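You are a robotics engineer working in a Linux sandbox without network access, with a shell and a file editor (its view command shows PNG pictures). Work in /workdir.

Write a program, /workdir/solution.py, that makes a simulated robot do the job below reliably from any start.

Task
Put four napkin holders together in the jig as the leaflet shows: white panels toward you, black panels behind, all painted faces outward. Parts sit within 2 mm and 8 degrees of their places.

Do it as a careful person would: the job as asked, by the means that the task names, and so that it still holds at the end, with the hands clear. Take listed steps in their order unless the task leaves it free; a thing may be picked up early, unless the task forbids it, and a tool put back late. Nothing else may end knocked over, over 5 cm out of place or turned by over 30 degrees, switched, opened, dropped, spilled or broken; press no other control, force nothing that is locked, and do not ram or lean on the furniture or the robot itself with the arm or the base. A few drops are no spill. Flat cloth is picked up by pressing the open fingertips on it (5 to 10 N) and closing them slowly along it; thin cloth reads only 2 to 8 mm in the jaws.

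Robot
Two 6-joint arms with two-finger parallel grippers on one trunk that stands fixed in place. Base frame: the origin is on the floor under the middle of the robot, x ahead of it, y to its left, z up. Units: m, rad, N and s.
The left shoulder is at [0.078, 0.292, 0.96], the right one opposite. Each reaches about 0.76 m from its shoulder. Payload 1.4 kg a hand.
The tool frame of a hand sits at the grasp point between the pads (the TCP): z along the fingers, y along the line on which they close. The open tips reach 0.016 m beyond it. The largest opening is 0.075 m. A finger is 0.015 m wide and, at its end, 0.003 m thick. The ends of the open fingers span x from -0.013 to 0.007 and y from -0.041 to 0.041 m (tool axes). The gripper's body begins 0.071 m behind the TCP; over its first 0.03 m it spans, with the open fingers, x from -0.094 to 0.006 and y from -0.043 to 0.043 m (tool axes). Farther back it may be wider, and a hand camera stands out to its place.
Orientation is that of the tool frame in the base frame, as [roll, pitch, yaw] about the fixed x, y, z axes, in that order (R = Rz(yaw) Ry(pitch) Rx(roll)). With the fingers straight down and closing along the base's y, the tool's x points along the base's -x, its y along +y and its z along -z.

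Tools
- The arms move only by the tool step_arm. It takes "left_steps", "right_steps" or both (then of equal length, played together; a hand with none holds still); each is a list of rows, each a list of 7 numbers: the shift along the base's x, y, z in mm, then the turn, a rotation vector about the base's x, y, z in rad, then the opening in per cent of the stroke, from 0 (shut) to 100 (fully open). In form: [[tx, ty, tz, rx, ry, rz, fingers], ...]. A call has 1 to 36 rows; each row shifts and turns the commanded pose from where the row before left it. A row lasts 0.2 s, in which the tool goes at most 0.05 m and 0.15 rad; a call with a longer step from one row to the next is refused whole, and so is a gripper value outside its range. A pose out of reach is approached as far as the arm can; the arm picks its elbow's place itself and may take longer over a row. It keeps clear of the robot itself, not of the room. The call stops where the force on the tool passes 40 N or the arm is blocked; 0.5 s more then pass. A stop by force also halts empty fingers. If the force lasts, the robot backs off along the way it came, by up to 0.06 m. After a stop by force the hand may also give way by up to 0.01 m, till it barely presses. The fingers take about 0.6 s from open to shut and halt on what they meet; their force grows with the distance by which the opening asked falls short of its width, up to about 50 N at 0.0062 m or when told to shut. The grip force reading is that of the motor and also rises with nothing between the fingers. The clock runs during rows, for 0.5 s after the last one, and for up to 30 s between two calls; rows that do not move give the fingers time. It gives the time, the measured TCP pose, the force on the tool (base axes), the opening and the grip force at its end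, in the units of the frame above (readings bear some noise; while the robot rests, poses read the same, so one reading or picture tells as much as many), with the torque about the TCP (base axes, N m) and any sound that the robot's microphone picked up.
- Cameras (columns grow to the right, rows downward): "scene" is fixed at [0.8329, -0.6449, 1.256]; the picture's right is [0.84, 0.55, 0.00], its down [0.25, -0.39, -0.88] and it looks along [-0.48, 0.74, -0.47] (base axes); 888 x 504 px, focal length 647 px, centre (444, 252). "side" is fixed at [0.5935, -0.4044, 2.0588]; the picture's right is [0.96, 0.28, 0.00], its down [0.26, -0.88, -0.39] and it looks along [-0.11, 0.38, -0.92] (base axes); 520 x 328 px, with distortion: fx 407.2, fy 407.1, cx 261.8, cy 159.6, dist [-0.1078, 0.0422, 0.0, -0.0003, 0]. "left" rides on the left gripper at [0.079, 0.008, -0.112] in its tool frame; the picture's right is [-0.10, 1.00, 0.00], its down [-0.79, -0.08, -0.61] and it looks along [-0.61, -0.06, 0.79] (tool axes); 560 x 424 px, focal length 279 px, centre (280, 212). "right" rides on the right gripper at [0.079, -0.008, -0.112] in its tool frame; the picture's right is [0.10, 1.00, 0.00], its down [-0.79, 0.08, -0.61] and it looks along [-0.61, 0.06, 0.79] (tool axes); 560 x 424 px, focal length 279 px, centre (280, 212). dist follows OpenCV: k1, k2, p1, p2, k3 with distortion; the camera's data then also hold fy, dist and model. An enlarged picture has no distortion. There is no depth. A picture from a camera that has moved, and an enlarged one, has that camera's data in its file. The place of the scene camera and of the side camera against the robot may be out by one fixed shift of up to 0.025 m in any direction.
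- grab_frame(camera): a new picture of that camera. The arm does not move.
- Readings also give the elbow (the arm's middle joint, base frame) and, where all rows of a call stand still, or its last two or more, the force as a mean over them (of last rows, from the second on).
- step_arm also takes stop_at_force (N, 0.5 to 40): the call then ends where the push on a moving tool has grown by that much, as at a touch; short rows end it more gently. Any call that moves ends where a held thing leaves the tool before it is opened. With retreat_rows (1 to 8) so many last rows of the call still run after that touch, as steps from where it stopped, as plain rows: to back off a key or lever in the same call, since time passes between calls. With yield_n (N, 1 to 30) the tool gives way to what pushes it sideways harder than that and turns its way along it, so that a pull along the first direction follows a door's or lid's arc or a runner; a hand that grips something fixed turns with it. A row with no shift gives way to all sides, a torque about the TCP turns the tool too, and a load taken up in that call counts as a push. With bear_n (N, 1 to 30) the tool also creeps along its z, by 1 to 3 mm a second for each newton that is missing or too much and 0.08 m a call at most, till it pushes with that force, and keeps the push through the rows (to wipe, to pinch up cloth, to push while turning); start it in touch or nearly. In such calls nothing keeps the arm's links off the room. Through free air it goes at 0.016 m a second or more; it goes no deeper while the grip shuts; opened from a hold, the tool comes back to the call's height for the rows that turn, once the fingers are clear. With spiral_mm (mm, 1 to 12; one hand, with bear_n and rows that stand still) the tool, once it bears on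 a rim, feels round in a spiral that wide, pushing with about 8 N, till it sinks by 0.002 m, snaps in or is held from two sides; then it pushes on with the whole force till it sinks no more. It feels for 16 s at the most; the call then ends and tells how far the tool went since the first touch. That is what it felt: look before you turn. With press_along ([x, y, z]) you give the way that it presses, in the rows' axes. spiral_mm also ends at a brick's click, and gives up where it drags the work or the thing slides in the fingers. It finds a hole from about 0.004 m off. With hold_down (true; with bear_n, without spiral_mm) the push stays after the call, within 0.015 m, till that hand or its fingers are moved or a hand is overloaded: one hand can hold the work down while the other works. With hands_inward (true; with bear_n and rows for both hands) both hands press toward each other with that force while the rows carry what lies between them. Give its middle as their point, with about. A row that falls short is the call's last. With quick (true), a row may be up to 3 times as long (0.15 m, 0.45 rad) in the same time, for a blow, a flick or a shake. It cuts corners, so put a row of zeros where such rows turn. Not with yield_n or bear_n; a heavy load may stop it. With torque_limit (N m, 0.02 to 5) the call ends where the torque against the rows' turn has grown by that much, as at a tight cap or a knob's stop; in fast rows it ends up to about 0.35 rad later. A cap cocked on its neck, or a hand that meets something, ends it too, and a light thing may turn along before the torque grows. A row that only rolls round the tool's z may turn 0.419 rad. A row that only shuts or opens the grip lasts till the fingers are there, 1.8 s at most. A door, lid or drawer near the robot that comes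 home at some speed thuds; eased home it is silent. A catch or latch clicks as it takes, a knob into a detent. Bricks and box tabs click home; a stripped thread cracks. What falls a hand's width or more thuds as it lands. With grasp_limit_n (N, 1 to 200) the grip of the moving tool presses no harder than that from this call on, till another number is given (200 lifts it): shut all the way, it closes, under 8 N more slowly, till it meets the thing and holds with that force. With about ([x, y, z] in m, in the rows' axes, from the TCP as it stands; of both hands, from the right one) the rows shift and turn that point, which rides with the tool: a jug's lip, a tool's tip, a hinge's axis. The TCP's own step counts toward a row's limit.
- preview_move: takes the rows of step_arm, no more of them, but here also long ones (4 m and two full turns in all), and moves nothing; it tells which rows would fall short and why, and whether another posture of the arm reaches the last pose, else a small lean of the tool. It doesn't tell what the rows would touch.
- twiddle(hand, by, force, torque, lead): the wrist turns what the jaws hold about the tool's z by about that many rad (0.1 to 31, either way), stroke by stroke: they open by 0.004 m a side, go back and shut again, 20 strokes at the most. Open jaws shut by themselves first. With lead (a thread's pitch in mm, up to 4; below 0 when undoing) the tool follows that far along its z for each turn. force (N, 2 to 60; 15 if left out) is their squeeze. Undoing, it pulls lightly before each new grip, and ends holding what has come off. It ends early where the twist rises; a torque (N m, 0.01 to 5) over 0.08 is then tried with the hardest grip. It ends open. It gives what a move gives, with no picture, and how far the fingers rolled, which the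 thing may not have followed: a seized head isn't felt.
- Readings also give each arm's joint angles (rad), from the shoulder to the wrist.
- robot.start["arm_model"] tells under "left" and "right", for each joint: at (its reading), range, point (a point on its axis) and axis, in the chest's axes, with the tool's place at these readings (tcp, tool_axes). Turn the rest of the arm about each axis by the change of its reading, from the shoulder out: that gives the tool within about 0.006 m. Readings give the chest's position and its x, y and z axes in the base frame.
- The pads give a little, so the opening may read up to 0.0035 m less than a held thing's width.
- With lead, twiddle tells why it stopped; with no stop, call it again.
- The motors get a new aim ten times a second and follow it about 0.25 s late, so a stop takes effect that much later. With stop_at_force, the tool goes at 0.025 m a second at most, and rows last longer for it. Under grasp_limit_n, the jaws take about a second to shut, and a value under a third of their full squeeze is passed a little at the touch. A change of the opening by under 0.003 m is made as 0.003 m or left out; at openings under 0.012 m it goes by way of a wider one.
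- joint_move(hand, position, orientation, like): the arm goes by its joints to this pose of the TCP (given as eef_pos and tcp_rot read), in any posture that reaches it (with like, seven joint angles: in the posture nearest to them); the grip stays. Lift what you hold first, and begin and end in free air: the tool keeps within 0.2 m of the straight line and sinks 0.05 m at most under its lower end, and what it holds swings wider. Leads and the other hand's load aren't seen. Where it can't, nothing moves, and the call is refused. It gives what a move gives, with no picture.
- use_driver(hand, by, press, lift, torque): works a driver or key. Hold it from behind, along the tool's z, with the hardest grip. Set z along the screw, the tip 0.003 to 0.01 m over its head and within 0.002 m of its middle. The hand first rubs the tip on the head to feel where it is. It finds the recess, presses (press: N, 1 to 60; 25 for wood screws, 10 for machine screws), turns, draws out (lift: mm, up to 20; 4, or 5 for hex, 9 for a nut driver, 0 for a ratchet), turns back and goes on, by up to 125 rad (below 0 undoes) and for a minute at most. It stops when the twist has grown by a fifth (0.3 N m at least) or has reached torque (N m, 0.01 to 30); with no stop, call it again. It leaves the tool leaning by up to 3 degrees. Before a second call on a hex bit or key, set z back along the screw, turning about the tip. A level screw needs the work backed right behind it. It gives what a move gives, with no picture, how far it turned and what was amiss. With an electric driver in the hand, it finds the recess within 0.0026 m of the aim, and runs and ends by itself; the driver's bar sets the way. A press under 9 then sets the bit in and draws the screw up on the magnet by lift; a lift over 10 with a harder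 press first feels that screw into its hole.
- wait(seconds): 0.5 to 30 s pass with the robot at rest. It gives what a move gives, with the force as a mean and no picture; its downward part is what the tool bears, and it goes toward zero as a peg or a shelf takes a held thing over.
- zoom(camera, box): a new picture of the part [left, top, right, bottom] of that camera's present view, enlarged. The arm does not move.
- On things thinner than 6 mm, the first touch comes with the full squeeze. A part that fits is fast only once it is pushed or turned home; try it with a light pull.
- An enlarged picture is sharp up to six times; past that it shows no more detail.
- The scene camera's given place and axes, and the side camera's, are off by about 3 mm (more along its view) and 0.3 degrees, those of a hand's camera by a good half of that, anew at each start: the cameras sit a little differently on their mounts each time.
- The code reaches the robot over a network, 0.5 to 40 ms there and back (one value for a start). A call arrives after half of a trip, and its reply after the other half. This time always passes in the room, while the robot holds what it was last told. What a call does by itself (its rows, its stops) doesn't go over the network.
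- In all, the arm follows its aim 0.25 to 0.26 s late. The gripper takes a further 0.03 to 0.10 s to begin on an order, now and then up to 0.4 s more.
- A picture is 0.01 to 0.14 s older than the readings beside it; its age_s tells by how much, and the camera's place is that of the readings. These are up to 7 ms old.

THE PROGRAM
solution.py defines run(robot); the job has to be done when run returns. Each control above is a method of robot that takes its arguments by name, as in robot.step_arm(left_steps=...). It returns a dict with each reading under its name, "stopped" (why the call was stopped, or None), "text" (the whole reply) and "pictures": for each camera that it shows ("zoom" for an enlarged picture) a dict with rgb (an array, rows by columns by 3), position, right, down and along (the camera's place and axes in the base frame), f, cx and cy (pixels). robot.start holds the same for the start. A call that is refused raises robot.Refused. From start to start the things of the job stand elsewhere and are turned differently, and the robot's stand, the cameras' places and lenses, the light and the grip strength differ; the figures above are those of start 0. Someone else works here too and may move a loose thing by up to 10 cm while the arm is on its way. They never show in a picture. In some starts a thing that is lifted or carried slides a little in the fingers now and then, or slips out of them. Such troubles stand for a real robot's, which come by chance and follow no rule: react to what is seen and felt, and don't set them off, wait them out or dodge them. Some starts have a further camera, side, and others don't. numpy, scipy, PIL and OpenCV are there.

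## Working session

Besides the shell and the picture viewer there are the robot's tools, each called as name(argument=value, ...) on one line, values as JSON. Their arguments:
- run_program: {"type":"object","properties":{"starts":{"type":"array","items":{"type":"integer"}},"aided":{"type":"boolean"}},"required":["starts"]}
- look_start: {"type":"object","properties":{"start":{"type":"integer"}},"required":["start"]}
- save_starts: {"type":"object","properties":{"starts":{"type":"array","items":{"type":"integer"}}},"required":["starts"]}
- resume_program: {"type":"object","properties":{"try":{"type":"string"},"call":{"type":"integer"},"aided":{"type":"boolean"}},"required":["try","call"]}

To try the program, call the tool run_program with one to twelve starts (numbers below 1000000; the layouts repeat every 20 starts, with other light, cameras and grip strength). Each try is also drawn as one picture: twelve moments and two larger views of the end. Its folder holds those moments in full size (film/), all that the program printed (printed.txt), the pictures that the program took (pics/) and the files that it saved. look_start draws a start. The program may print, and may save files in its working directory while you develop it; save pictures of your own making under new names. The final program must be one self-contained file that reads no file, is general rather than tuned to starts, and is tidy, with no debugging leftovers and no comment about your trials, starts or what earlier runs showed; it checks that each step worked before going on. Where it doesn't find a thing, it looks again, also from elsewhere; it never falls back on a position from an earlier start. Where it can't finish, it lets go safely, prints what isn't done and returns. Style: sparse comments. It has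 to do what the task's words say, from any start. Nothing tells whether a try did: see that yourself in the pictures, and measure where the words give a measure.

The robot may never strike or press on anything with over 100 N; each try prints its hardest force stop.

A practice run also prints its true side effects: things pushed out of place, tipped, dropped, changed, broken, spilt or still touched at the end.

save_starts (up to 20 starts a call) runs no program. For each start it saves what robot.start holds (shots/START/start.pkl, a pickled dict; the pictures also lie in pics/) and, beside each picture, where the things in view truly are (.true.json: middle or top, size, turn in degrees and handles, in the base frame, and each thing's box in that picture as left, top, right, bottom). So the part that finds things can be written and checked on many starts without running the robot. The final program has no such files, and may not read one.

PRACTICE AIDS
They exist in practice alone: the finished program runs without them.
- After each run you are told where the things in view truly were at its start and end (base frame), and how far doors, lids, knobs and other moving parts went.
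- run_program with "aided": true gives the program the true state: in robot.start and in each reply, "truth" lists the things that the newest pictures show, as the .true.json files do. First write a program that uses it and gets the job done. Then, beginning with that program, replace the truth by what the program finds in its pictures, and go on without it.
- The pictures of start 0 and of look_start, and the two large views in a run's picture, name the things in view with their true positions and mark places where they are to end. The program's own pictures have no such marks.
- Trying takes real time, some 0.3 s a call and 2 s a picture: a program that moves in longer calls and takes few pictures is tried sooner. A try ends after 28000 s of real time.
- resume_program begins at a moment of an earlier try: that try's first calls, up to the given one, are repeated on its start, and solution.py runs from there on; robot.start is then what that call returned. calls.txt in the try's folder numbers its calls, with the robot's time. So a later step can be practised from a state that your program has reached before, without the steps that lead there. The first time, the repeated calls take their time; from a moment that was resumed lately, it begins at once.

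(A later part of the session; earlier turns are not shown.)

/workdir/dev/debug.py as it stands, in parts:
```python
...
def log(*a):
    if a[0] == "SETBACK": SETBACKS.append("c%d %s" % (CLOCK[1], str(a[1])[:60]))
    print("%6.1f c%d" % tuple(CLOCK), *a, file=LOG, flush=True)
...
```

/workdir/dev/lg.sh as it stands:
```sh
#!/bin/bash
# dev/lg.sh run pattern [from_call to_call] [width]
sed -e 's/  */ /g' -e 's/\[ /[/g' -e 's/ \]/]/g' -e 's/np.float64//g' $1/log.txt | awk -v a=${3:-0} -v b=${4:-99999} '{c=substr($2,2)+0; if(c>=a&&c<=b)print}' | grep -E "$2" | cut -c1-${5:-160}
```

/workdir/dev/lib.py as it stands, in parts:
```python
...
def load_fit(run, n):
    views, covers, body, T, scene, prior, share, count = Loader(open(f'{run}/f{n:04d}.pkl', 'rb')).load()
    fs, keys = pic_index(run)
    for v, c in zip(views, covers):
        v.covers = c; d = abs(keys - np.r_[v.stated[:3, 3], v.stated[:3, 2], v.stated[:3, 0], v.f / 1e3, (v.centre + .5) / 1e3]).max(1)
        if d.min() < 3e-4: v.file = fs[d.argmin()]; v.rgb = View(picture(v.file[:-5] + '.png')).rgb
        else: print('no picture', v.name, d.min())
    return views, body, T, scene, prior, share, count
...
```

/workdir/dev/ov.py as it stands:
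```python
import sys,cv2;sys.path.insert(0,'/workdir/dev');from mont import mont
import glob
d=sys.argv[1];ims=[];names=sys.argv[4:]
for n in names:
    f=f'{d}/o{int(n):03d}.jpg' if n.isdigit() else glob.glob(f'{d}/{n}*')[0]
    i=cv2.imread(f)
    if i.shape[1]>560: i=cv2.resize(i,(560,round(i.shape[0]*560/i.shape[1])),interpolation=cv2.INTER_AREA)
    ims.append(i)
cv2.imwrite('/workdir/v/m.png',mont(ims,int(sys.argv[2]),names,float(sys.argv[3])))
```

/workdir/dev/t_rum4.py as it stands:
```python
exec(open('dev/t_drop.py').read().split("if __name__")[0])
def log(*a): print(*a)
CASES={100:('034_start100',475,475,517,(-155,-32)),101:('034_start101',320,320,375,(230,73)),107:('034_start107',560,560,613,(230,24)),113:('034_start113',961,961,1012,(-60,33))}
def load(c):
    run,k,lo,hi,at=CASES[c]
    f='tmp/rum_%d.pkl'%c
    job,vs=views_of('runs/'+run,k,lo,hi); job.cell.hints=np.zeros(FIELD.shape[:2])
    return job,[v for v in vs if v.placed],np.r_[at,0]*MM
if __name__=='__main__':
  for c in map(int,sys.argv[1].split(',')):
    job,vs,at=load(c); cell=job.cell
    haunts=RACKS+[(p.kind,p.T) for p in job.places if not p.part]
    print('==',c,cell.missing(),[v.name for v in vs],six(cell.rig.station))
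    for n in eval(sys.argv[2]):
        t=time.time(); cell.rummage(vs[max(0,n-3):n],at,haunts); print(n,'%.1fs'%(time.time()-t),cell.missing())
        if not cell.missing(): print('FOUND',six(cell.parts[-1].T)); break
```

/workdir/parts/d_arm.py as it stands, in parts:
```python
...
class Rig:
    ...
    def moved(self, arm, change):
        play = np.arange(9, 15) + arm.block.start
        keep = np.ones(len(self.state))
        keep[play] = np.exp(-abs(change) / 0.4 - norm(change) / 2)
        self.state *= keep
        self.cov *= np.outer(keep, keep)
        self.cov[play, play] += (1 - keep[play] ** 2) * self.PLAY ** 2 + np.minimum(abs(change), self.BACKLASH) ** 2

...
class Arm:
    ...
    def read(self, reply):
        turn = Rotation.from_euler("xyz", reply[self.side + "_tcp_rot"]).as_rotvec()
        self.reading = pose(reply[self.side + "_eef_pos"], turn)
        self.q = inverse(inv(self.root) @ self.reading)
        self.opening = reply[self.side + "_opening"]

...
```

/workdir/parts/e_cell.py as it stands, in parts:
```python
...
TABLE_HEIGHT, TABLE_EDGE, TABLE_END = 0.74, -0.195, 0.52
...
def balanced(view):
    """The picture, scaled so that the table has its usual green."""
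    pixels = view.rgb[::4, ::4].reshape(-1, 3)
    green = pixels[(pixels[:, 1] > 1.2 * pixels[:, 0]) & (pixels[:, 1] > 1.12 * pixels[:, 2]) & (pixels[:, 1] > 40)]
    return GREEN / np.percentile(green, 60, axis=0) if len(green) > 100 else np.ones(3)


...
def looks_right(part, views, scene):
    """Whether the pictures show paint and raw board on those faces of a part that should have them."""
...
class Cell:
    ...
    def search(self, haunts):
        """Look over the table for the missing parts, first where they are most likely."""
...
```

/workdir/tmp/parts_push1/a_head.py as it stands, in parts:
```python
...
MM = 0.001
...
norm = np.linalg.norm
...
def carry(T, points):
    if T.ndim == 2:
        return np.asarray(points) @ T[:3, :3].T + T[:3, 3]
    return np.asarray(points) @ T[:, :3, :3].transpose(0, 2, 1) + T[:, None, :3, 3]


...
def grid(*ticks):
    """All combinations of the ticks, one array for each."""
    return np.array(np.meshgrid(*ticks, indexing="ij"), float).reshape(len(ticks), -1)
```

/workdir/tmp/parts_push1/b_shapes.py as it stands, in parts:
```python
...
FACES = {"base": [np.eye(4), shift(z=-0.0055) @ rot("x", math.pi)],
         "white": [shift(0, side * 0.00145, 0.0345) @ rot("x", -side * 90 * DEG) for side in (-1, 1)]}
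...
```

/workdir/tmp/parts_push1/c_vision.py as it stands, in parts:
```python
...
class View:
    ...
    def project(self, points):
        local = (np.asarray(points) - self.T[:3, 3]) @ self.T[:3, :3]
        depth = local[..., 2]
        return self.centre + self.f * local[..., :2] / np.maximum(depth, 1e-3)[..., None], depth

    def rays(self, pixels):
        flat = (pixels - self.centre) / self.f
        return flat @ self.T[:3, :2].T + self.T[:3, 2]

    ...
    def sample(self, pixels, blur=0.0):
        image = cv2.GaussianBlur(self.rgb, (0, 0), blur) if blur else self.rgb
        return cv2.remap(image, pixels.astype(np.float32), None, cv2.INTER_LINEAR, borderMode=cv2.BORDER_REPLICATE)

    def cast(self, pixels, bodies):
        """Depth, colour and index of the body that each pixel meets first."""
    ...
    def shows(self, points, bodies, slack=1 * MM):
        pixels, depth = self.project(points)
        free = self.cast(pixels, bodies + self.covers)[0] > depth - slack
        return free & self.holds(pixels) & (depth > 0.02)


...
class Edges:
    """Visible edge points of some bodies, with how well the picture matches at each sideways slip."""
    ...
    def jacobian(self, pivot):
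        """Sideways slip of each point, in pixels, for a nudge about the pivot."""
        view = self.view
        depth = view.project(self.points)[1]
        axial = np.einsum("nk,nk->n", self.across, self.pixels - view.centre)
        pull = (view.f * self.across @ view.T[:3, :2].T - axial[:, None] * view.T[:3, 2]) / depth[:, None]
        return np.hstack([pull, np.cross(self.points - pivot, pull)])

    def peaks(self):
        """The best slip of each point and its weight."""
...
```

```bash
cd /workdir && python3 dev/ov.py runs/047_start183 2 1.0 389 390 385 386 && dev/lg.sh runs/047_start183 "VERIFY|LOOK|SETBACK| [lr] [0-9]+ cmd|cam " 559 572 190; echo; dev/lg.sh runs/047_start183 "VERIFY|LOOK|SETBACK| [lr] [0-9]+ cmd|cam " 607 620 190; echo;  dev/lg.sh runs/047_start183 "VERIFY|LOOK|SETBACK| [lr] [0-9]+ cmd|cam " 640 653 190; echo; dev/lg.sh runs/047_start183 "VERIFY|LOOK|SETBACK| [lr] [0-9]+ cmd|cam " 735 747 190
```

```text
1139.0 c559 l 7 cmd [-34.6 15. 33.7 -0.4 -0.2 -0.3] got [-35.8 16.5 31. -0.5 0.1 -0.1] F [0. -1. -0.] open 24.0 e1.88/2.12 
1146.1 c560 l 33 cmd [-152.5 33.8 84.2 64.3 30. -57.] got [-145.6 37.2 81.6 64.2 25.8 -59.2] F [0. -1. -2.] open 24.0 e1.50/1.74 
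1152.5 c561 r 29 cmd [33.7 65.8 27.9 -37.8 22.6 -49.8] got [38.2 59.8 25.7 -35.8 23.9 -50.] F [-0. -2. -1.] open 3.0 e1.08/1.32 
1162.7 c563 r 46 cmd [233.3 -93.6 -96.4 -37.8 -18.3 -83.3] got [225.9 -106.1 -83. -24.5 -15.3 -86.7] F [1. -5. -1.] open 3.0 e0.48/0.73 
1163.7 c564 r 2 cmd [1.9 -0.4 0.6 0.2 -0.5 -0.2] got [1.7 0.3 0.2 0.3 -0.6 -0.3] F [0. -3. -1.] open 3.0 e0.48/0.73 
1163.7 c565 cam r565 0.89 127 [-2.01 0.15 -0.94 0.01 -0.05 0.18] o493
1165.3 c566 r 5 cmd [1.9 -0.2 -64. -0.1 0.2 0.1] got [2.2 -2.4 -62.6 0.1 -0.1 -0.1] F [-1. 1. -0.] open 3.0 e0.72/0.96 
1165.3 c566 SETBACK the left hand has no view of it
1168.5 c567 r 6 cmd [-0.5 0.1 63.7 -0.3 0.2 0.2] got [1.4 1. 62.4 -0.4 0.2 0.1] F [0. -3. -1.] open 3.0 e0.50/0.74 
1168.5 c568 cam r568 0.88 130 [-0.53 0.1 -0.79 0.02 -0.05 -0.06] o494
1170.1 c569 r 5 cmd [-1.3 1.1 -63.3 0.1 0.1 0.1] got [-2.3 0.3 -61.2 -0.2 0. -0.1] F [-0. -1. 1.] open 3.0 e0.68/0.93 
1180.7 c570 l 35 cmd [212. -277.7 0.3 32.6 13.2 -79.7] got [191.6 -198.4 -9.9 27.3 18.7 -58.1] F [2. -1. 2.] open 24.0 e1.33/1.57 
1181.7 c571 l 2 cmd [-2.1 6.1 -0.3 -0.6 0.1 1.2] got [-2. 6.5 0.4 -0.3 0.2 1.3] F [-3. 0. -2.] open 24.0 e1.33/1.57 
1181.7 c571 SETBACK the left arm is held back
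1188.2 c572 l 28 cmd [-196.5 172.1 3.2 -23.5 -17. 60.5] got [-191.2 190.8 8.4 -26.6 -18.8 56.8] F [1. -0. -1.] open 24.0 e1.50/1.74 

1277.6 c607 l 7 cmd [-34.7 13.9 34. -0.4 -0.1 -0.2] got [-33.5 17.2 32.2 -0.3 0.5 0.5] F [0. -0. -1.] open 24.0 e1.88/2.12 
1284.8 c608 l 33 cmd [-168.6 42.2 88.4 54. 33.8 -40.] got [-162.9 46. 85.3 54.9 30.2 -42.] F [0. 1. -1.] open 24.0 e1.49/1.73 
1285.7 c609 l 2 cmd [-0.4 0.6 -1. 0.3 0.1 0.3] got [-0.2 0.2 -0.1 0. 0. 0.] F [-1. 0. 0.] open 24.0 e1.49/1.73 
1299.8 c611 r 64 cmd [187.1 65.1 -2.4 -46.2 35.5 -109.3] got [187.4 46.9 1. -24. 55. -104.9] F [-0. 4. 1.] open 3.0 e0.79/1.04 
1303.9 c612 r 18 cmd [73. -67.2 -54.2 -16.1 -1.7 -20.5] got [68.2 -68.7 -47.1 -15. -1.7 -20.2] F [-0. -4. -1.] open 3.0 e0.49/0.73 
1303.9 c613 cam r613 0.90 132 [-1.88 -0.08 -0.81 -0.05 -0.04 0.18] o501
1305.6 c614 r 5 cmd [3. 0.5 -65. -0.2 -0.4 -0.1] got [4.1 -0.7 -64.7 -0.1 -0.5 -0.1] F [-1. 1. 1.] open 3.0 e0.71/0.95 
1329.9 c616 l 56 cmd [221.8 -167.1 -107.6 -24.2 -57.4 32.5] got [211.1 -180.9 -99. -32.3 -49.5 37.7] F [0. 1. -0.] open 24.0 e2.54/2.78 
1330.8 c617 l 2 cmd [0.9 0.4 0.1 -0.2 -0.5 -0.1] got [0.1 -0. -0.7 -0. -0.4 -0.] F [-1. 0. 1.] open 24.0 e2.54/2.78 
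1330.8 c618 cam l618 0.96 378 [-0.22 0.08 -0.66 0.23 -0.1 -0.17] o502
1330.8 c619 cam r619z 0.83 189 [0.21 0.49 -0.42 0.2 -0.05 -0.1] o503
1330.8 c620 cam l620z 0.95 199 [-0.51 0.19 -0.24 0. -0. -0.06] o504
1330.8 c620 LOOK err [3.12 -1.75 32.2 0.13 0.09 1.32]
1330.8 c620 VERIFY white back right True [0.77 -0.11 -0.43 -0.44 -0.03 -0.04]
1330.8 c620 VERIFY white back left None [-0.07 0.29 -0.15 0.41 -0.03 0.07]
1330.8 c620 VERIFY black back right False [-0.45 0.77 -0.73 -0.03 0.57 0.81]
1330.8 c620 SETBACK a black part is no longer where it was

1420.5 c640 cam l640 0.90 324 [0.27 0.73 0.76 0.06 -0.34 0.06] o542
1433.7 c641 l 28 cmd [-114. 57.4 148.6 -3.2 6.7 -11.4] got [-114.2 64.7 145.7 -0.7 7.4 -10.9] F [1. 2. 1.] open 24.0 e1.51/1.75 
1434.7 c642 l 2 cmd [-0.7 -0.3 0.7 -0.4 0.1 -0.5] got [-0.4 -0.3 0.8 -0.3 0.2 -0.3] F [-1. -0. -1.] open 24.0 e1.50/1.74 
1447.7 c644 r 60 cmd [-90.6 415.1 -133.8 9.1 -40. -23.3] got [-68.9 416.4 -132.5 11.6 -40.4 -26.] F [1. -5. -1.] open 3.0 e0.41/0.65 
1448.6 c645 r 2 cmd [1. 0.2 -0.9 0. -0.3 -0.3] got [1. -0. -1.7 0.3 -0.4 -0.4] F [-1. -0. -0.] open 3.0 e0.42/0.66 
1448.6 c646 cam r646 0.98 148 [0.82 -0.06 -0.79 -0.02 0.01 -0.22] o571
1450.3 c647 r 5 cmd [-1. 1.8 -63.5 -0.2 0. 0.4] got [-1.2 0.2 -62.6 -0.2 -0.2 0.1] F [1. -0. 1.] open 3.0 e0.63/0.87 
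1460.3 c649 l 38 cmd [244.8 -225.9 -37.7 4.2 -26.3 -2.6] got [237.8 -243.5 -33.6 -0.5 -25.9 -1.5] F [2. -0. 1.] open 24.0 e1.75/1.99 
1461.3 c650 l 2 cmd [0.4 -0.4 -0.3 0.4 -0.2 0.5] got [0.2 -1.9 -0.1 0.8 -0.3 0.6] F [1. -0. 2.] open 24.0 e1.75/1.99 
1461.3 c651 cam l651 0.97 354 [-0.43 0.01 -0.48 -0.01 0.11 -0.11] o572
1461.3 c652 cam r652z 0.71 167 [0.31 0.11 -0.12 0.02 -0.08 0.06] o573
1461.3 c653 cam l653z 0.95 183 [-0.48 -0.33 -0.42 0.1 0. -0.04] o574
1461.3 c653 LOOK err [-0.43 0.84 30.19 0.02 -0.34 -0.2]
1461.3 c653 VERIFY white back right True [0.61 0.32 -0.18 -0.13 -0.03 0.02]
1461.3 c653 VERIFY white back left None [-0.07 0.29 -0.15 0.41 -0.03 0.07]
1461.3 c653 VERIFY black back right False [0.89 1.07 -0.15 0.68 -0.5 -0.2]
1461.3 c653 SETBACK a black part is no longer where it was

1750.5 c735 r 7 cmd [23.8 -42.9 9.6 -0.1 -0.3 -0.] got [23.1 -42.5 11.8 0. 0.3 -0.1] F [0. 2. -1.] open 24.0 e1.98/2.22 
1764.3 c737 r 64 cmd [124.2 -331.4 57.6 -70.9 -44.5 -15.2] got [107.4 -345.3 66.5 -63.1 -54.1 5.9] F [-1. -1. -2.] open 24.0 e1.50/1.74 
1770.7 c738 l 29 cmd [79.4 87.1 -12.4 44.4 31.5 -15.3] got [86.4 83.9 -15.2 46.6 28.5 -13.9] F [1. -0. 1.] open 3.0 e1.49/1.73 
1778.0 c739 l 34 cmd [-15.6 -5.1 -25.9 27. 36.7 -51.8] got [-13.7 -2.7 -30.9 32.7 32.5 -50.1] F [-2. -1. -1.] open 3.0 e0.78/1.01 
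1778.9 c740 l 2 cmd [1.1 -1.4 -0.1 -0. 0.1 -0.1] got [1.5 -1.1 -0.4 -0. 0. -0.1] F [-3. -0. 0.] open 3.0 e0.77/1.01 
1778.9 c741 cam l741 0.96 215 [-0.61 0.3 -0.05 0.07 0.07 0.07] o693
1780.6 c742 l 5 cmd [0.5 -0.8 -64.6 -0.1 0. -0.1] got [7.3 9.2 -57.3 3.2 -1.5 0.2] F [-1. 1. 1.] open 3.2 e0.93/1.17 
1791.3 c744 r 47 cmd [-84.6 418. -189.2 48. 17.8 13.3] got [-65.2 420.9 -199.8 47.7 17.1 5.9] F [0. -0. 1.] open 24.0 e1.56/1.80 
1791.3 c745 cam r745 0.79 185 [1.88 0.85 -0.26 0.19 -0.36 -0.05] o694
1791.3 c746 cam l746z 0.50 115 [0.38 0.44 0.58 0.36 0.03 0.08] o695
1791.3 c746 cam l746z 0.50 117 [0.85 0.56 0.81 0.35 0.1 0.05] o696
1791.3 c746 cam l746z 0.49 114 [0.88 0.68 0.82 0.31 0.12 0.05] o697
1791.3 c747 cam r747z 0.62 87 [-0.45 -0.28 0.64 -0.05 0.14 0.09] o698
1791.3 c747 LOOK err [-2.32 10.67 38.62 2.68 9.13 0.73]
1791.3 c747 VERIFY white back right False [0.61 0.32 -0.18 -0.13 -0.03 0.02]
1791.3 c747 SETBACK a white part is no longer where it was
```

View /workdir/v/m.png

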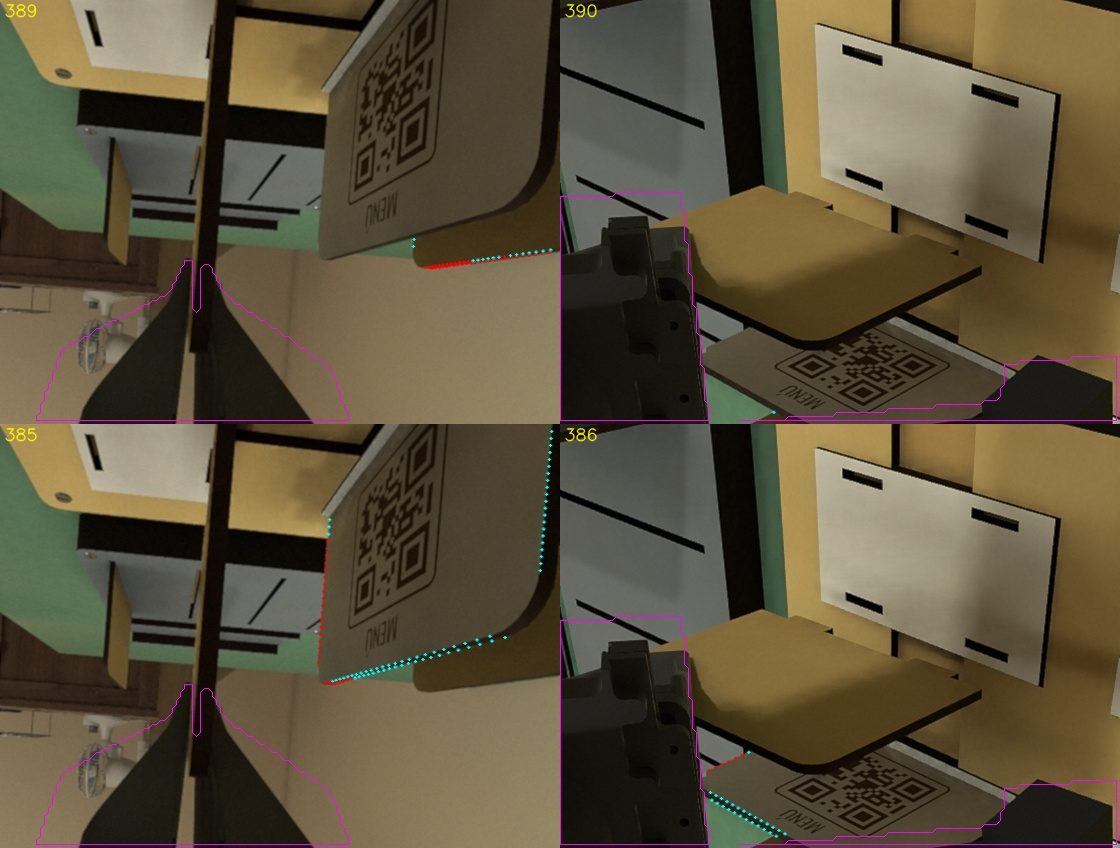

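```bash
cd /workdir && dev/lg.sh runs/047_start183 "CAND|cam |HOLD" 654 681 150 | awk '{ if ($3=="CAND") { n=NF; if ($(n-2)>0.5) print } else print }' | head -40; echo; dev/lg.sh runs/047_start183 "fit black" 654 681 200 | awk '{for(i=1;i<=NF;i++) if($i=="moved"){ if($(i-2)>0.58) print; break}}' | head -30
```

```text
1461.3 c654 cam s654 0.93 441 [13.83 -29.71 -10. -0.23 0.26 -1.94] o585
1488.2 c660 cam l660 0.97 502 [1.32 -2.27 -0.16 0.03 -0.08 -0.24] o586
1514.0 c667 cam l667 0.86 294 [-0.59 0.62 -0.92 0. 0.14 0.15] o587
1514.0 c667 CAND [64.15 65.56 17.77 0.22 0.05 179.88] 0.88 115 -0.4
1514.0 c667 CAND [63.13 66.1 89.16 179.26 -0.56 1.69] 0.56 87 2.0
1514.0 c667 CAND [64.18 65.36 17.44 -0.24 0.12 -0.2] 0.66 87 -0.2
1551.8 c673 cam r673 0.46 16 [2.67 0.48 -0.03 0.15 -0.77 -0.16] o608
1577.5 c677 cam l677 0.90 274 [1.2 0.82 0.29 0.05 -0.38 0.29] o629
1609.2 c680 cam l680 0.85 280 [0.44 1.05 0.57 0.12 -0.3 0.19] o678
1609.2 c680 HOLD right [-24.19 -0.84 54.73 -160.81 2.25 79.43] [inf]

1514.0 c667 fit black ['l660', 'l667'] 0.89 116 moved [-3.6 5.91 -4.9 4.05 5.59 -0.98] at [64.16 65.6 17.88 0.08 -0.03 179.83] o592 o593
1514.0 c667 fit black ['l660', 'l667'] 0.88 115 moved [-0.02 -0.04 -0.11 -0.05 0.09 0.05] at [64.15 65.56 17.77 0.22 0.05 179.88] o594 o595
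1514.0 c667 fit black ['l660', 'l667'] 0.65 87 moved [-0.77 3.79 5.86 1.73 1.98 -0.79] at [64.28 65.33 17.35 -0.27 0.05 -0.17] o604 o605
1514.0 c667 fit black ['l660', 'l667'] 0.66 87 moved [-0.1 0.02 0.09 0.03 0.07 -0.03] at [64.18 65.36 17.44 -0.24 0.12 -0.2] o606 o607
1609.2 c680 fit black ['l680'] 0.74 65 moved [-10.48 -5.83 6.31 -1.3 1.8 0.48] at [-406.26 22.63 22.86 -71.79 69.64 -69.02] o681
1609.2 c680 fit black ['l680'] 0.75 64 moved [-0.41 1.43 -1.63 -1.51 0.75 0.19] at [-406.68 24.06 21.22 -73.55 69.33 -69.63] o682
```

```bash
cd /workdir && python3 dev/ov.py runs/047_start183 2 1.0 594 595 681 682
```

```text
(no output)
```

View /workdir/v/m.png

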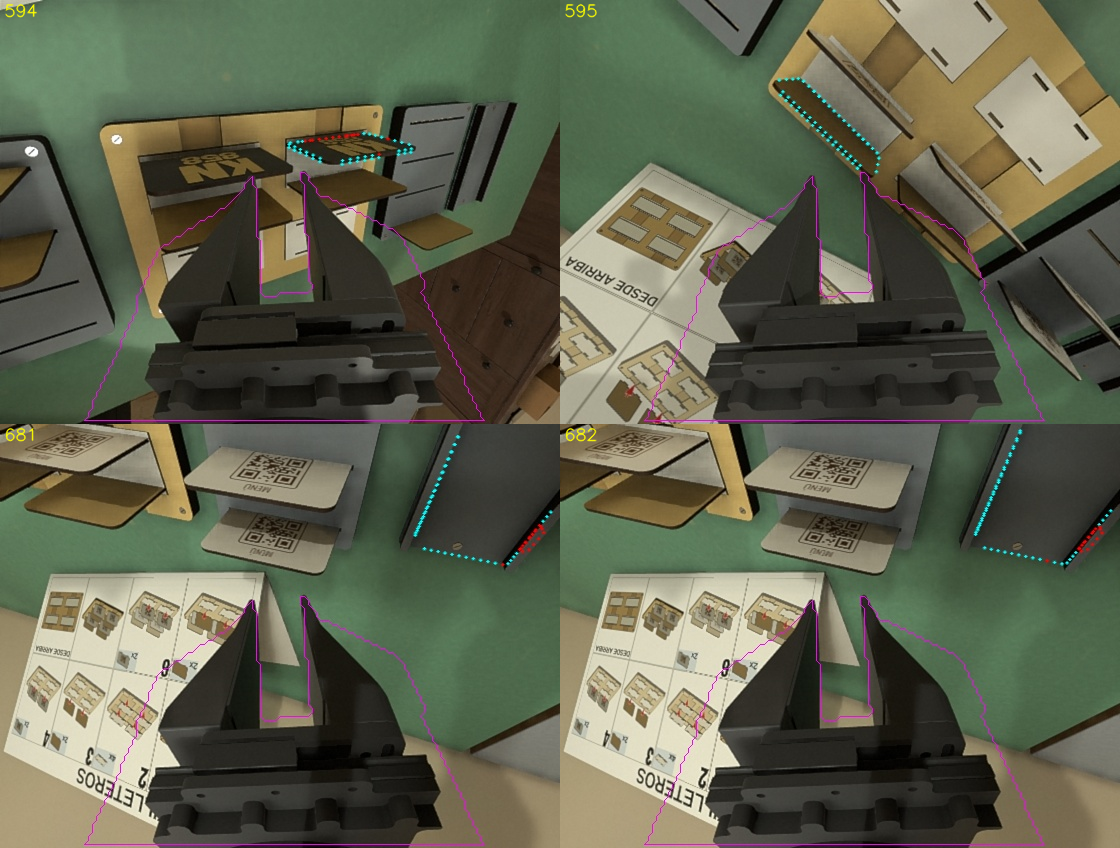

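```bash
cd /workdir && ls dev && cat dev/ed.py && ls runs/047_start183/pics | sed -n '1,6p' && ls runs/047_start183/pics | grep -E "^0?66[07]" ; cat dev/t_stats.py | head -30; for f in dev/t_ref*.py dev/t_fit*.py; do [ -f $f ] && { echo "== $f"; head -30 $f; }; done
```

```text
D.json
ba.py
build.sh
cal.pkl
debug.py
ed.py
ex_base.py
kcal.py
kin0.py
lay.py
lg.sh
lib.py
main_b.py
main_d.py
main_h.py
main_survey.py
main_t.py
main_x.py
mklay.py
mkworld.py
mock.py
mockall.sh
model0.py
mont.py
old
ov.py
rect.py
score.py
t1.py
t2.py
t_acc.py
t_bases.py
t_black.py
t_black2.py
t_cap.py
t_coax.py
t_dims.py
t_dims2.py
t_drag.py
t_drop.py
t_end.py
t_err.py
t_face.py
t_far.py
t_grip.py
t_guard.py
t_hint.py
t_lay2.py
t_meet.py
t_near.py
t_noview.py
t_plan.py
t_prev.py
t_prev2.py
t_push.py
t_q.py
t_reach.py
t_reg.py
t_rum.py
t_rum2.py
t_rum3.py
t_rum4.py
t_rum5.py
t_self.py
t_short.py
t_side.py
t_srch.py
t_states.py
t_station.py
t_stats.py
t_swivel.py
t_table.py
t_top.py
t_tray.py
t_verify.py
t_view.py
tips.py
A_,B,C,D,E_,F,G=['parts/'+n+'.py' for n in 'a_head b_shapes c_vision d_arm e_cell f_plan g_job'.split()]
def sub(f,a,b,n=1):
    s=open(f).read(); assert s.count(a)>=1,(f,a); open(f,'w').write(s.replace(a,b) if n==0 else s.replace(a,b,n))
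def between(f,a,b,new):
    s=open(f).read(); i=s.index(a); j=s.index(b,i) if b else len(s); open(f,'w').write(s[:i]+new+s[j:])
000_left.json
000_left.png
000_right.json
000_right.png
000_scene.json
000_scene.png
import re,glob,sys,numpy as np
from scipy.spatial.transform import Rotation as R
def arr(s): return np.array([float(x) for x in re.findall(r'-?\d+\.?\d*',s)])
for run in sorted(sum((glob.glob('runs/'+p+'*') for p in sys.argv[2:]),[])):
    try: L=[l for l in open(run+'/log.txt') if ' cam ' not in l and ' fit ' not in l]
    except: continue
    for i,l in enumerate(L):
        if 'CHOOSE base' not in l: continue
        T=arr(re.search(r'base \[(.*?)\]',l)[1]); tilt=np.degrees(np.arccos(R.from_rotvec(np.radians(T[3:])).as_matrix()[2,2]))
        j=next((k for k in range(i+1,len(L)) if re.search('CHOOSE|INSERT|LAY_DOWN|HAND_OVER|SETBACK',L[k])),None)
        if j is None: continue
        if l.strip().endswith('None'):
            if 'd' not in sys.argv[1]: continue
            mv=[x for x in L[i:j] if ' cmd ' in x]; 
            k=[n for n,x in enumerate(mv) if re.search(r'cmd \[ *-?0?\.\d* +-?0?\.\d* +(29|3\d)\.',x)]
            if not k: print(run[5:],l.split()[1],'drag aborted',L[j].strip()[:60]); continue
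            c=arr(re.search(r'cmd \[(.*?)\]',mv[k[0]-1])[1])
            T2=arr(re.search(r'base \[(.*?)\]',L[j])[1]) if 'CHOOSE base' in L[j] else T*np.nan
            print(run[5:],l.split()[1],'DRAG at',T[:3].round(),'tilt %.0f'%tilt,'cmd',c[:3].round(),'moved',(T2-T)[:2].round())
        elif 'g' in sys.argv[1]:
            g=arr(re.search(r"array\(\[(.*?)\]",l)[1]); M=R.from_rotvec(np.radians(g[3:])).as_matrix()
            cant=np.degrees(np.arcsin(abs(M[2,1]))); 
            res=L[j].split(None,2)[2].strip()[:45]
            if cant>1 or abs(g[0])>30 or 'SETB' in res: print(run[5:],l.split()[1],'GRIP at',T[:3].round(),'tilt %.0f'%tilt,'x %.0f cant %.0f slant %.0f'%(g[0],cant,np.degrees(np.arccos(abs(M[2,2])))),res)
```

```bash
cd /workdir && cat dev/t_verify.py; echo ------; cat dev/t_rum5.py; echo -----; cat dev/lib.py | head -60; ls runs/047_start183/pics | wc -l; ls runs/047_start183/pics | sed -n '100,104p'; du -sh runs; df -h . | tail -1
```

```text
exec(open('dev/lib.py').read())
import re,collections
stats=collections.Counter()
for run in sys.argv[1:]:
    L=open(run+'/log.txt').read().split('\n'); ns=[]; last=None; first=False
    for l in L:
        if ' INSERT ' in l: first=True
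        m=re.search(r' fit (white|black) \[.*\] .* o(\d+) o(\d+)$',l)
        if m:
            last=int(m.group(2))
            if first: ns.append(('L',last)); first=False
        if 'FINAL' in l and last: ns.append(('F',last)); last=None
    for tag,n in ns:
        views,body,T,scene,prior,share,count=load_fit(run,n); out=[]
        for p in scene:
            if getattr(p,'seat',None) and p.kind!='base':
                T=p.T; t=time.time(); r=fit_body(views,p,scene if body in scene else scene+[body],spread(0.5,(3,.5,.5))); d=gap(p.seat.T,p.T)*U
                sib=abs(p.T[0,3]-body.T[0,3])<.02 and abs(p.T[1,3]-body.T[1,3])<.045
                out.append('%s%.2f/%d(%.1f)'%('*' if sib else '',r.share,r.total,d[3])); p.T=T
                stats[(bool(sib),'gone' if r.total>30 and r.share<.33 else 'seen' if r.share>.45 and r.count>20 else 'hid')]+=1
        print(run[5:],tag,n,' '.join(out))
print(stats)
------
exec(open('dev/t_rum4.py').read().split("if __name__=='__main__':\n  for c")[0])
def votes(part,view,scene):
    out=[]
    for face, raw in zip(FACES[part.kind], (False, True)):
        points = carry(part.T @ face, grid(np.linspace(-0.85, 0.85, 12), np.linspace(-0.8, 0.8, 8), 0).T * part.half)
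        points = points[view.shows(points, scene + [part])]
        sight = (view.T - part.T @ face)[:3, 3]; c=(part.T @ face)[:3, 2] @ sight/norm(sight)
        if len(points)>0 and c>0:
            r, g, b = (view.sample(view.project(points)[0][None])[0] * balanced(view)).T
            out.append('%s n%d c%.2f w%.2f rgb%s'%('raw' if raw else 'paint',len(points),c,np.mean(r + 8 > 1.55 * (b + 8)),np.median([r,g,b],1).round()))
    return out
ims=[]
for c,kind,T in ((107,'black',shift(.23,.024,.0115)),(101,'black',shift(.23,.072,.0115)),(100,'white',shift(-.064,-.026,.0175))):
    job,vs,at=load(c); cell=job.cell; part=Part(kind,T); print(c,six(cell.leaflet.T))
    for v in vs[:8]:
        print(c,v.name,votes(part,v,cell.scene()))
        im=wire(v,[part],cell.scene()); cv2.putText(im,'%s %s'%(c,v.name),(4,20),0,.7,(0,255,255),2); ims.append(cv2.resize(im[:300],None,fx=.75,fy=.75))
cv2.imwrite('v/m.png',np.vstack([np.hstack(ims[i:i+4]) for i in range(0,len(ims),4)]))
-----
import glob, json, pickle, sys, time, os
for f in sorted(glob.glob('/workdir/parts/*.py')): exec(open(f).read())
from PIL import Image
np.set_printoptions(precision=2, suppress=True, linewidth=170)
U = np.repeat([1000, 1 / DEG], 3)
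def six(T): return gap(np.eye(4), T) * U
def picture(path):
    p = json.load(open(path[:-4] + '.json')); p['rgb'] = np.array(Image.open(path).convert('RGB')); return p
class Fake:
    def __init__(s, start): s.start = pickle.load(open(f'/workdir/shots/{start}/start.pkl', 'rb'))
class Loader(pickle.Unpickler):
    def persistent_load(self, k): return None if k == "robot" else globals()[k]
def _noview(d):
    v = View.__new__(View); v.__dict__.update(d); v.covers = []; v.rgb = np.zeros((v.size[1], v.size[0], 3), np.float32); return v
def checkpoint(path): return Loader(open(path, 'rb')).load()[0]
def replay(cell, arm, path, locate=True):
    v = View(picture(path)); q = inverse(inv(arm.root) @ v.stated @ inv(inv(arm.reading0) @ arm.lens.stated)); cell.rig.moved(arm, q - arm.q); arm.q = q
    cell.shoot = lambda *a: v; cell.sync()
    return arm.locate() if locate else arm.place_view(v)
def prepare(cell, start):
    s = Fake(start % 20).start
    for arm in cell.arms: arm.reading0 = pose(s[arm.side + '_eef_pos'], Rotation.from_euler('xyz', s[arm.side + '_tcp_rot']).as_rotvec())
@functools.cache
def pic_index(run):
    fs = sorted(glob.glob(f'{run}/pics/*.json')); fs = [f for f in fs if 'true' not in f]
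    js = [json.load(open(f)) for f in fs]
    return fs, np.array([[*j['position'], *j['along'], *j['right'], j['f'] / 1e3, j['cx'] / 1e3, j['cy'] / 1e3] for j in js])
def load_fit(run, n):
    views, covers, body, T, scene, prior, share, count = Loader(open(f'{run}/f{n:04d}.pkl', 'rb')).load()
    fs, keys = pic_index(run)
    for v, c in zip(views, covers):
        v.covers = c; d = abs(keys - np.r_[v.stated[:3, 3], v.stated[:3, 2], v.stated[:3, 0], v.f / 1e3, (v.centre + .5) / 1e3]).max(1)
        if d.min() < 3e-4: v.file = fs[d.argmin()]; v.rgb = View(picture(v.file[:-5] + '.png')).rgb
        else: print('no picture', v.name, d.min())
    return views, body, T, scene, prior, share, count
def wire(view, bodies, scene):
    im = np.clip(view.rgb[..., ::-1], 0, 255).astype(np.uint8).copy()
    for b, col in zip(bodies, [(0, 255, 255), (0, 0, 255), (255, 255, 0), (255, 0, 255)] * 9):
        p, _ = outline(view, b, 4)
        if len(p):
            for x in view.project(p[view.shows(p, scene, .4 * MM)])[0]: cv2.circle(im, tuple(np.rint(x * 16).astype(int)), 12, col, -1, cv2.LINE_AA, 4)
    return im
def pics_by_call(run):
    import re
    names = sorted({n for n in re.findall(r"\b([lrs]\d+z?)\b", open(f'{run}/log.txt').read())}, key=lambda n: int(n.strip('lrsz')))
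    fs = [f for f in sorted(glob.glob(f'{run}/pics/*.png'), key=lambda f: int(os.path.basename(f).split('_')[0])) if not os.path.basename(f).startswith('000')]
    eye = json.load(open(glob.glob(f'{run}/pics/*_scene.json')[0]))['position']
    names = [n for n in names if n[0] != 's']; fs = [f for f in fs if norm(np.subtract(json.load(open(f[:-4] + '.json'))['position'], eye)) > .01]
    assert len(names) == len(fs), (len(names), len(fs))
    return dict(zip(names, fs))
def prepare(cell, start):
    s = Fake(start % 20).start
    for arm in cell.arms: arm.nominal = inv(pose(s[arm.side + '_eef_pos'], Rotation.from_euler('xyz', s[arm.side + '_tcp_rot']).as_rotvec())) @ View(s['pictures'][arm.side]).stated
def replay(cell, arm, path, locate=True):
    v = View(picture(path)); q = inverse(inv(arm.root) @ v.stated @ inv(arm.nominal)); cell.rig.moved(arm, q - arm.q); arm.q = q
    cell.shoot = lambda *a: v; cell.sync()
    return arm.locate() if locate else arm.place_view(v)
def draw(view, targets, scene, spacing=5):
    im = np.clip(view.rgb[..., ::-1], 0, 255).astype(np.uint8).copy(); im = cv2.resize(im, None, fx=3, fy=3, interpolation=cv2.INTER_CUBIC)
    e = Edges(view, targets, scene, 3, spacing)
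994
1026_zoom.png
1031_left.json
1031_left.png
1032_zoom.json
1032_zoom.png
12G	runs
/dev/vda        252G   13G   69G  16% /
```

```bash
cd /workdir && cat > dev/t_col.py <<'E'
exec(open('dev/lib.py').read())
def votes(part,view,scene):
    out=[]
    for face, raw in zip(FACES[part.kind], (False, True)):
        points = carry(part.T @ face, grid(np.linspace(-0.85, 0.85, 12), np.linspace(-0.8, 0.8, 8), 0).T * part.half)
        points = points[view.shows(points, scene + [part])]
        sight = (view.T - part.T @ face)[:3, 3]; c=(part.T @ face)[:3, 2] @ sight/norm(sight)
        if len(points)>0 and c>0:
            r, g, b = (view.sample(view.project(points)[0][None])[0] * balanced(view)).T
            out.append('%s n%d c%.2f w%.2f rgb%s'%('raw' if raw else 'paint',len(points),c,np.mean(r + 8 > 1.55 * (b + 8)),np.median([r,g,b],1).round()))
    return out
views,body,T,scene,prior,share,count=load_fit('runs/047_start183',594)
for v in views: print(v.name,votes(body,v,[s for s in scene if s is not body]),balanced(v))
print(looks_right(body,views,scene))
E
python3 dev/t_col.py; grep -h "VERIFY" runs/047_start18*/log.txt | awk '{print $7}' | sort | uniq -c; grep "VERIFY.*False" runs/047_start18*/log.txt | cut -c1-100
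```

```text
l660 ['paint n96 c0.23 w0.62 rgb[57. 54. 30.]'] [1.02 1.19 1.15]
l667 ['raw n96 c0.25 w1.00 rgb[78. 69. 35.]'] [1.16 1.33 1.31]
False
      6 False
    212 None
    600 True
runs/047_start183/log.txt: 951.7 c504    VERIFY black back right False [-0.25  0.25 -0.09 -0.16  0.2
runs/047_start183/log.txt:1330.8 c620    VERIFY black back right False [-0.45  0.77 -0.73 -0.03  0.5
runs/047_start183/log.txt:1461.3 c653    VERIFY black back right False [ 0.89  1.07 -0.15  0.68 -0.5
runs/047_start183/log.txt:1791.3 c747    VERIFY white back right False [ 0.61  0.32 -0.18 -0.13 -0.0
runs/047_start183/log.txt:2506.7 c878    VERIFY black back left False [-1.34 -0.18 -0.09  4.63 -0.19
runs/047_start187/log.txt: 917.5 c552    VERIFY white back left False [ 0.11  0.01  0.27 -0.45  0.05
```

```bash
cd /workdir && cat > dev/t_gone.py <<'E'
exec(open('dev/lib.py').read())
import re,collections
def marks(views,p,scene):
    "per edge point: good, on-table background, leaflet background"
    out=[]
    for v in views:
        e=Edges(v,[p],scene,3,6)
        if not len(e.points): continue
        slip,merit=e.peaks(); J=e.jacobian(p.T[:3,3])
        good=(abs(slip)<np.maximum(1,.2*MM*norm(J[:,:3],axis=1)))&(merit>.3)
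        line=e.pixels[:,None]+e.across[:,None]*np.array([-4,4])[:,None]
        d,_,o=v.cast(line,scene+v.covers); hit=v.T[:3,3]+d[...,None]*v.rays(line)
        off=((o<0)&((hit[...,1]<TABLE_EDGE)|(hit[...,1]>.3)|(abs(hit[...,0])>.55))).any(1)
        out.append(np.c_[good,off,(o==1).any(1)])
    return np.vstack(out) if out else np.zeros((0,3),bool)
res=[]
for run in sys.argv[1:]:
    L=open(run+'/log.txt').read().split('\n'); last=None
    for l in L:
        m=re.search(r' fit (white|black) \[.*\] (\d\.\d\d) (\d+) moved.*?o(\d+)',l)
        if m: last=(int(m.group(4)),float(m.group(2)),int(m.group(3)))
        if 'VERIFY' in l and last and (0<last[1]<.62 or 'False' in l):
            try: views,body,T,scene,prior,share,count=load_fit(run,last[0])
            except Exception as e: continue
            k=marks(views,body,scene if body in scene else scene+[body]); a=k[~k[:,1]]; b=a[~a[:,2]]
            print(run[5:],l.split()[1],'o%d'%last[0],l.split()[6],'all %.2f/%d'%(k[:,0].mean() if len(k) else 0,len(k)),'table %.2f/%d'%(a[:,0].mean() if len(a) else 0,len(a)),'noleaf %.2f/%d'%(b[:,0].mean() if len(b) else 0,len(b)),flush=True)
E
python3 dev/t_gone.py runs/047_* runs/036_* runs/037_* 2>&1 | awk '{split($6,a,"/"); if (a[2]>22) print}' | head -70
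```

```text
047_start180 c454 o387 True all 0.61/152 table 0.61/152 noleaf 0.61/152
047_start180 c549 o461 True all 0.58/78 table 0.58/78 noleaf 0.58/78
047_start180 c626 o539 True all 0.58/43 table 0.58/43 noleaf 0.58/43
047_start181 c289 o250 True all 0.48/130 table 0.48/130 noleaf 0.48/130
047_start183 c261 o208 True all 0.58/150 table 0.58/150 noleaf 0.58/150
047_start183 c504 o389 False all 0.28/64 table 1.00/2 noleaf 1.00/2
047_start183 c620 o513 False all 0.10/61 table 1.00/1 noleaf 1.00/1
047_start183 c653 o583 False all 0.04/46 table 1.00/1 noleaf 1.00/1
047_start183 c747 o705 False all 0.07/138 table 0.07/138 noleaf 0.04/132
047_start183 c878 o1903 False all 0.33/46 table 0.33/46 noleaf 0.10/30
047_start184 c389 o297 True all 0.61/170 table 0.61/170 noleaf 0.61/170
047_start184 c777 o743 True all 0.50/146 table 0.50/146 noleaf 0.50/146
047_start184 c803 o793 True all 0.60/63 table 0.60/63 noleaf 0.60/63
047_start185 c479 o384 True all 0.56/162 table 0.56/162 noleaf 0.56/162
047_start185 c694 o592 True all 0.59/78 table 0.59/78 noleaf 0.59/78
047_start186 c591 o456 True all 0.52/52 table 0.52/52 noleaf 0.52/52
047_start186 c745 o626 True all 0.53/154 table 0.53/154 noleaf 0.53/154
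047_start186 c768 o645 True all 0.58/237 table 0.58/237 noleaf 0.58/237
047_start187 c438 o322 True all 0.58/127 table 0.58/127 noleaf 0.58/127
047_start187 c471 o335 True all 0.61/135 table 0.61/135 noleaf 0.61/135
047_start187 c552 o409 False all 0.21/33 table 0.21/33 noleaf 0.21/33
047_start187 c663 o571 None all 0.51/35 table 0.86/21 noleaf 0.00/0
047_start187 c691 o609 True all 0.61/158 table 0.61/158 noleaf 0.61/158
047_start188 c683 o652 True all 0.55/75 table 0.55/75 noleaf 0.55/75
047_start189 c858 o619 True all 0.60/50 table 0.60/50 noleaf 0.60/50
047_start189 c966 o709 None all 0.47/40 table 0.47/40 noleaf 0.47/40
047_start189 c1000 o767 True all 0.56/147 table 0.56/147 noleaf 0.56/147
```

```bash
cd /workdir && python3 dev/ov.py runs/047_start187 2 1.0 409 410 && cp v/m.png v/m1.png && python3 dev/ov.py runs/047_start183 2 1.0 1903 1904 && python3 -c "
import cv2,numpy as np
a=cv2.imread('v/m1.png');b=cv2.imread('v/m.png');cv2.imwrite('v/m.png',np.vstack([a,b]))"; dev/lg.sh runs/047_start184 "VERIFY|LOOK|SETBACK|FINAL|LAND|RIGHT|INSERT" 755 830 150
```

```text
1323.9 c756 LOOK err [0.5 1. 4.27 0.13 0.89 -0.47]
1323.9 c756 LAND [0.5 1. 4.27 0.13 0.89 -0.47]
1328.3 c759 LOOK err [0.23 0.11 0.39 0.02 0.47 0.06]
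1328.3 c759 LAND [0.23 0.11 0.39 0.02 0.47 0.06]
1334.4 c764 FINAL err [0.09 0.7 -0.07 0.42 0.18 0.01]
1334.4 c764 VERIFY white front left None [-0.15 -0.21 0.92 0.07 -0.4 0.02]
1334.4 c764 VERIFY black front right True [-0.58 0.63 -0.02 -4.74 0.11 0.09]
1334.4 c764 VERIFY black front left True [-0.44 0.06 0.08 0.01 0.26 0.22]
1334.4 c764 VERIFY white back right True [0.58 0.29 -0.04 -1.03 -0.14 0.06]
1334.4 c764 VERIFY white back left True [-0.01 0.41 0.78 0.82 0.19 0.34]
1334.4 c764 VERIFY black back right True [0.11 0.49 -0.23 1.09 0.15 0.16]
1334.4 c764 VERIFY black back left True [0.09 0.04 -0.5 -0.87 -0.01 -0.25]
1334.4 c764 RIGHT black
1351.2 c777 VERIFY white front right True [0.26 0.2 -0.09 -0.2 0.09 0.06]
1351.2 c777 VERIFY white front left None [-0.15 -0.21 0.92 0.07 -0.4 0.02]
1351.2 c777 VERIFY black front right True [-0.1 3.38 -0.11 -1.92 -0.03 1.47]
1351.2 c777 SETBACK a black part is no longer where it was
1440.5 c803 VERIFY white front right True [0.43 0.29 -0.24 -0.32 0.14 0.05]
1440.5 c803 VERIFY white front left True [-0.1 0.27 0.92 0.35 -0.4 0.22]
1440.5 c803 VERIFY black front right True [0.22 0.64 0.95 -4.17 0.11 0.23]
1440.5 c803 VERIFY black front left True [-0.12 -0.17 0.1 -0.16 0.34 -0.02]
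1440.5 c803 VERIFY white back right True [0.86 0.4 0.32 -0.38 -0.02 0.21]
1440.5 c803 VERIFY white back left True [-0.52 0.28 1.13 -0.57 0.24 -0.1]
1440.5 c803 VERIFY black back right True [0.47 0.45 -0.13 -0.08 0.17 0.5]
1440.5 c803 VERIFY black back left True [0.33 -0.23 -0.47 -0.74 0.06 -0.36]
1440.5 c803 RIGHT black
1464.4 c824 VERIFY white front right True [0.81 -0.09 0.08 -0.06 0.02 -0.03]
1464.4 c824 VERIFY white front left True [-0.21 0.09 0.92 0.03 -0.39 0.08]
1464.4 c824 VERIFY black front right True [0.35 1.65 0.23 -3.94 0.46 1.73]
1464.4 c824 VERIFY black front left True [0.01 0.06 0.28 0.12 0.27 -0.08]
1464.4 c824 VERIFY white back right True [0.8 0.21 0.24 -0.36 -0.13 0.14]
1464.4 c824 VERIFY white back left None [-0.52 0.28 1.13 -0.57 0.24 -0.1]
1464.4 c824 VERIFY black back right None [0.47 0.45 -0.13 -0.08 0.17 0.5]
1464.4 c824 VERIFY black back left None [0.33 -0.23 -0.47 -0.74 0.06 -0.36]
1464.4 c824 RIGHT black
```

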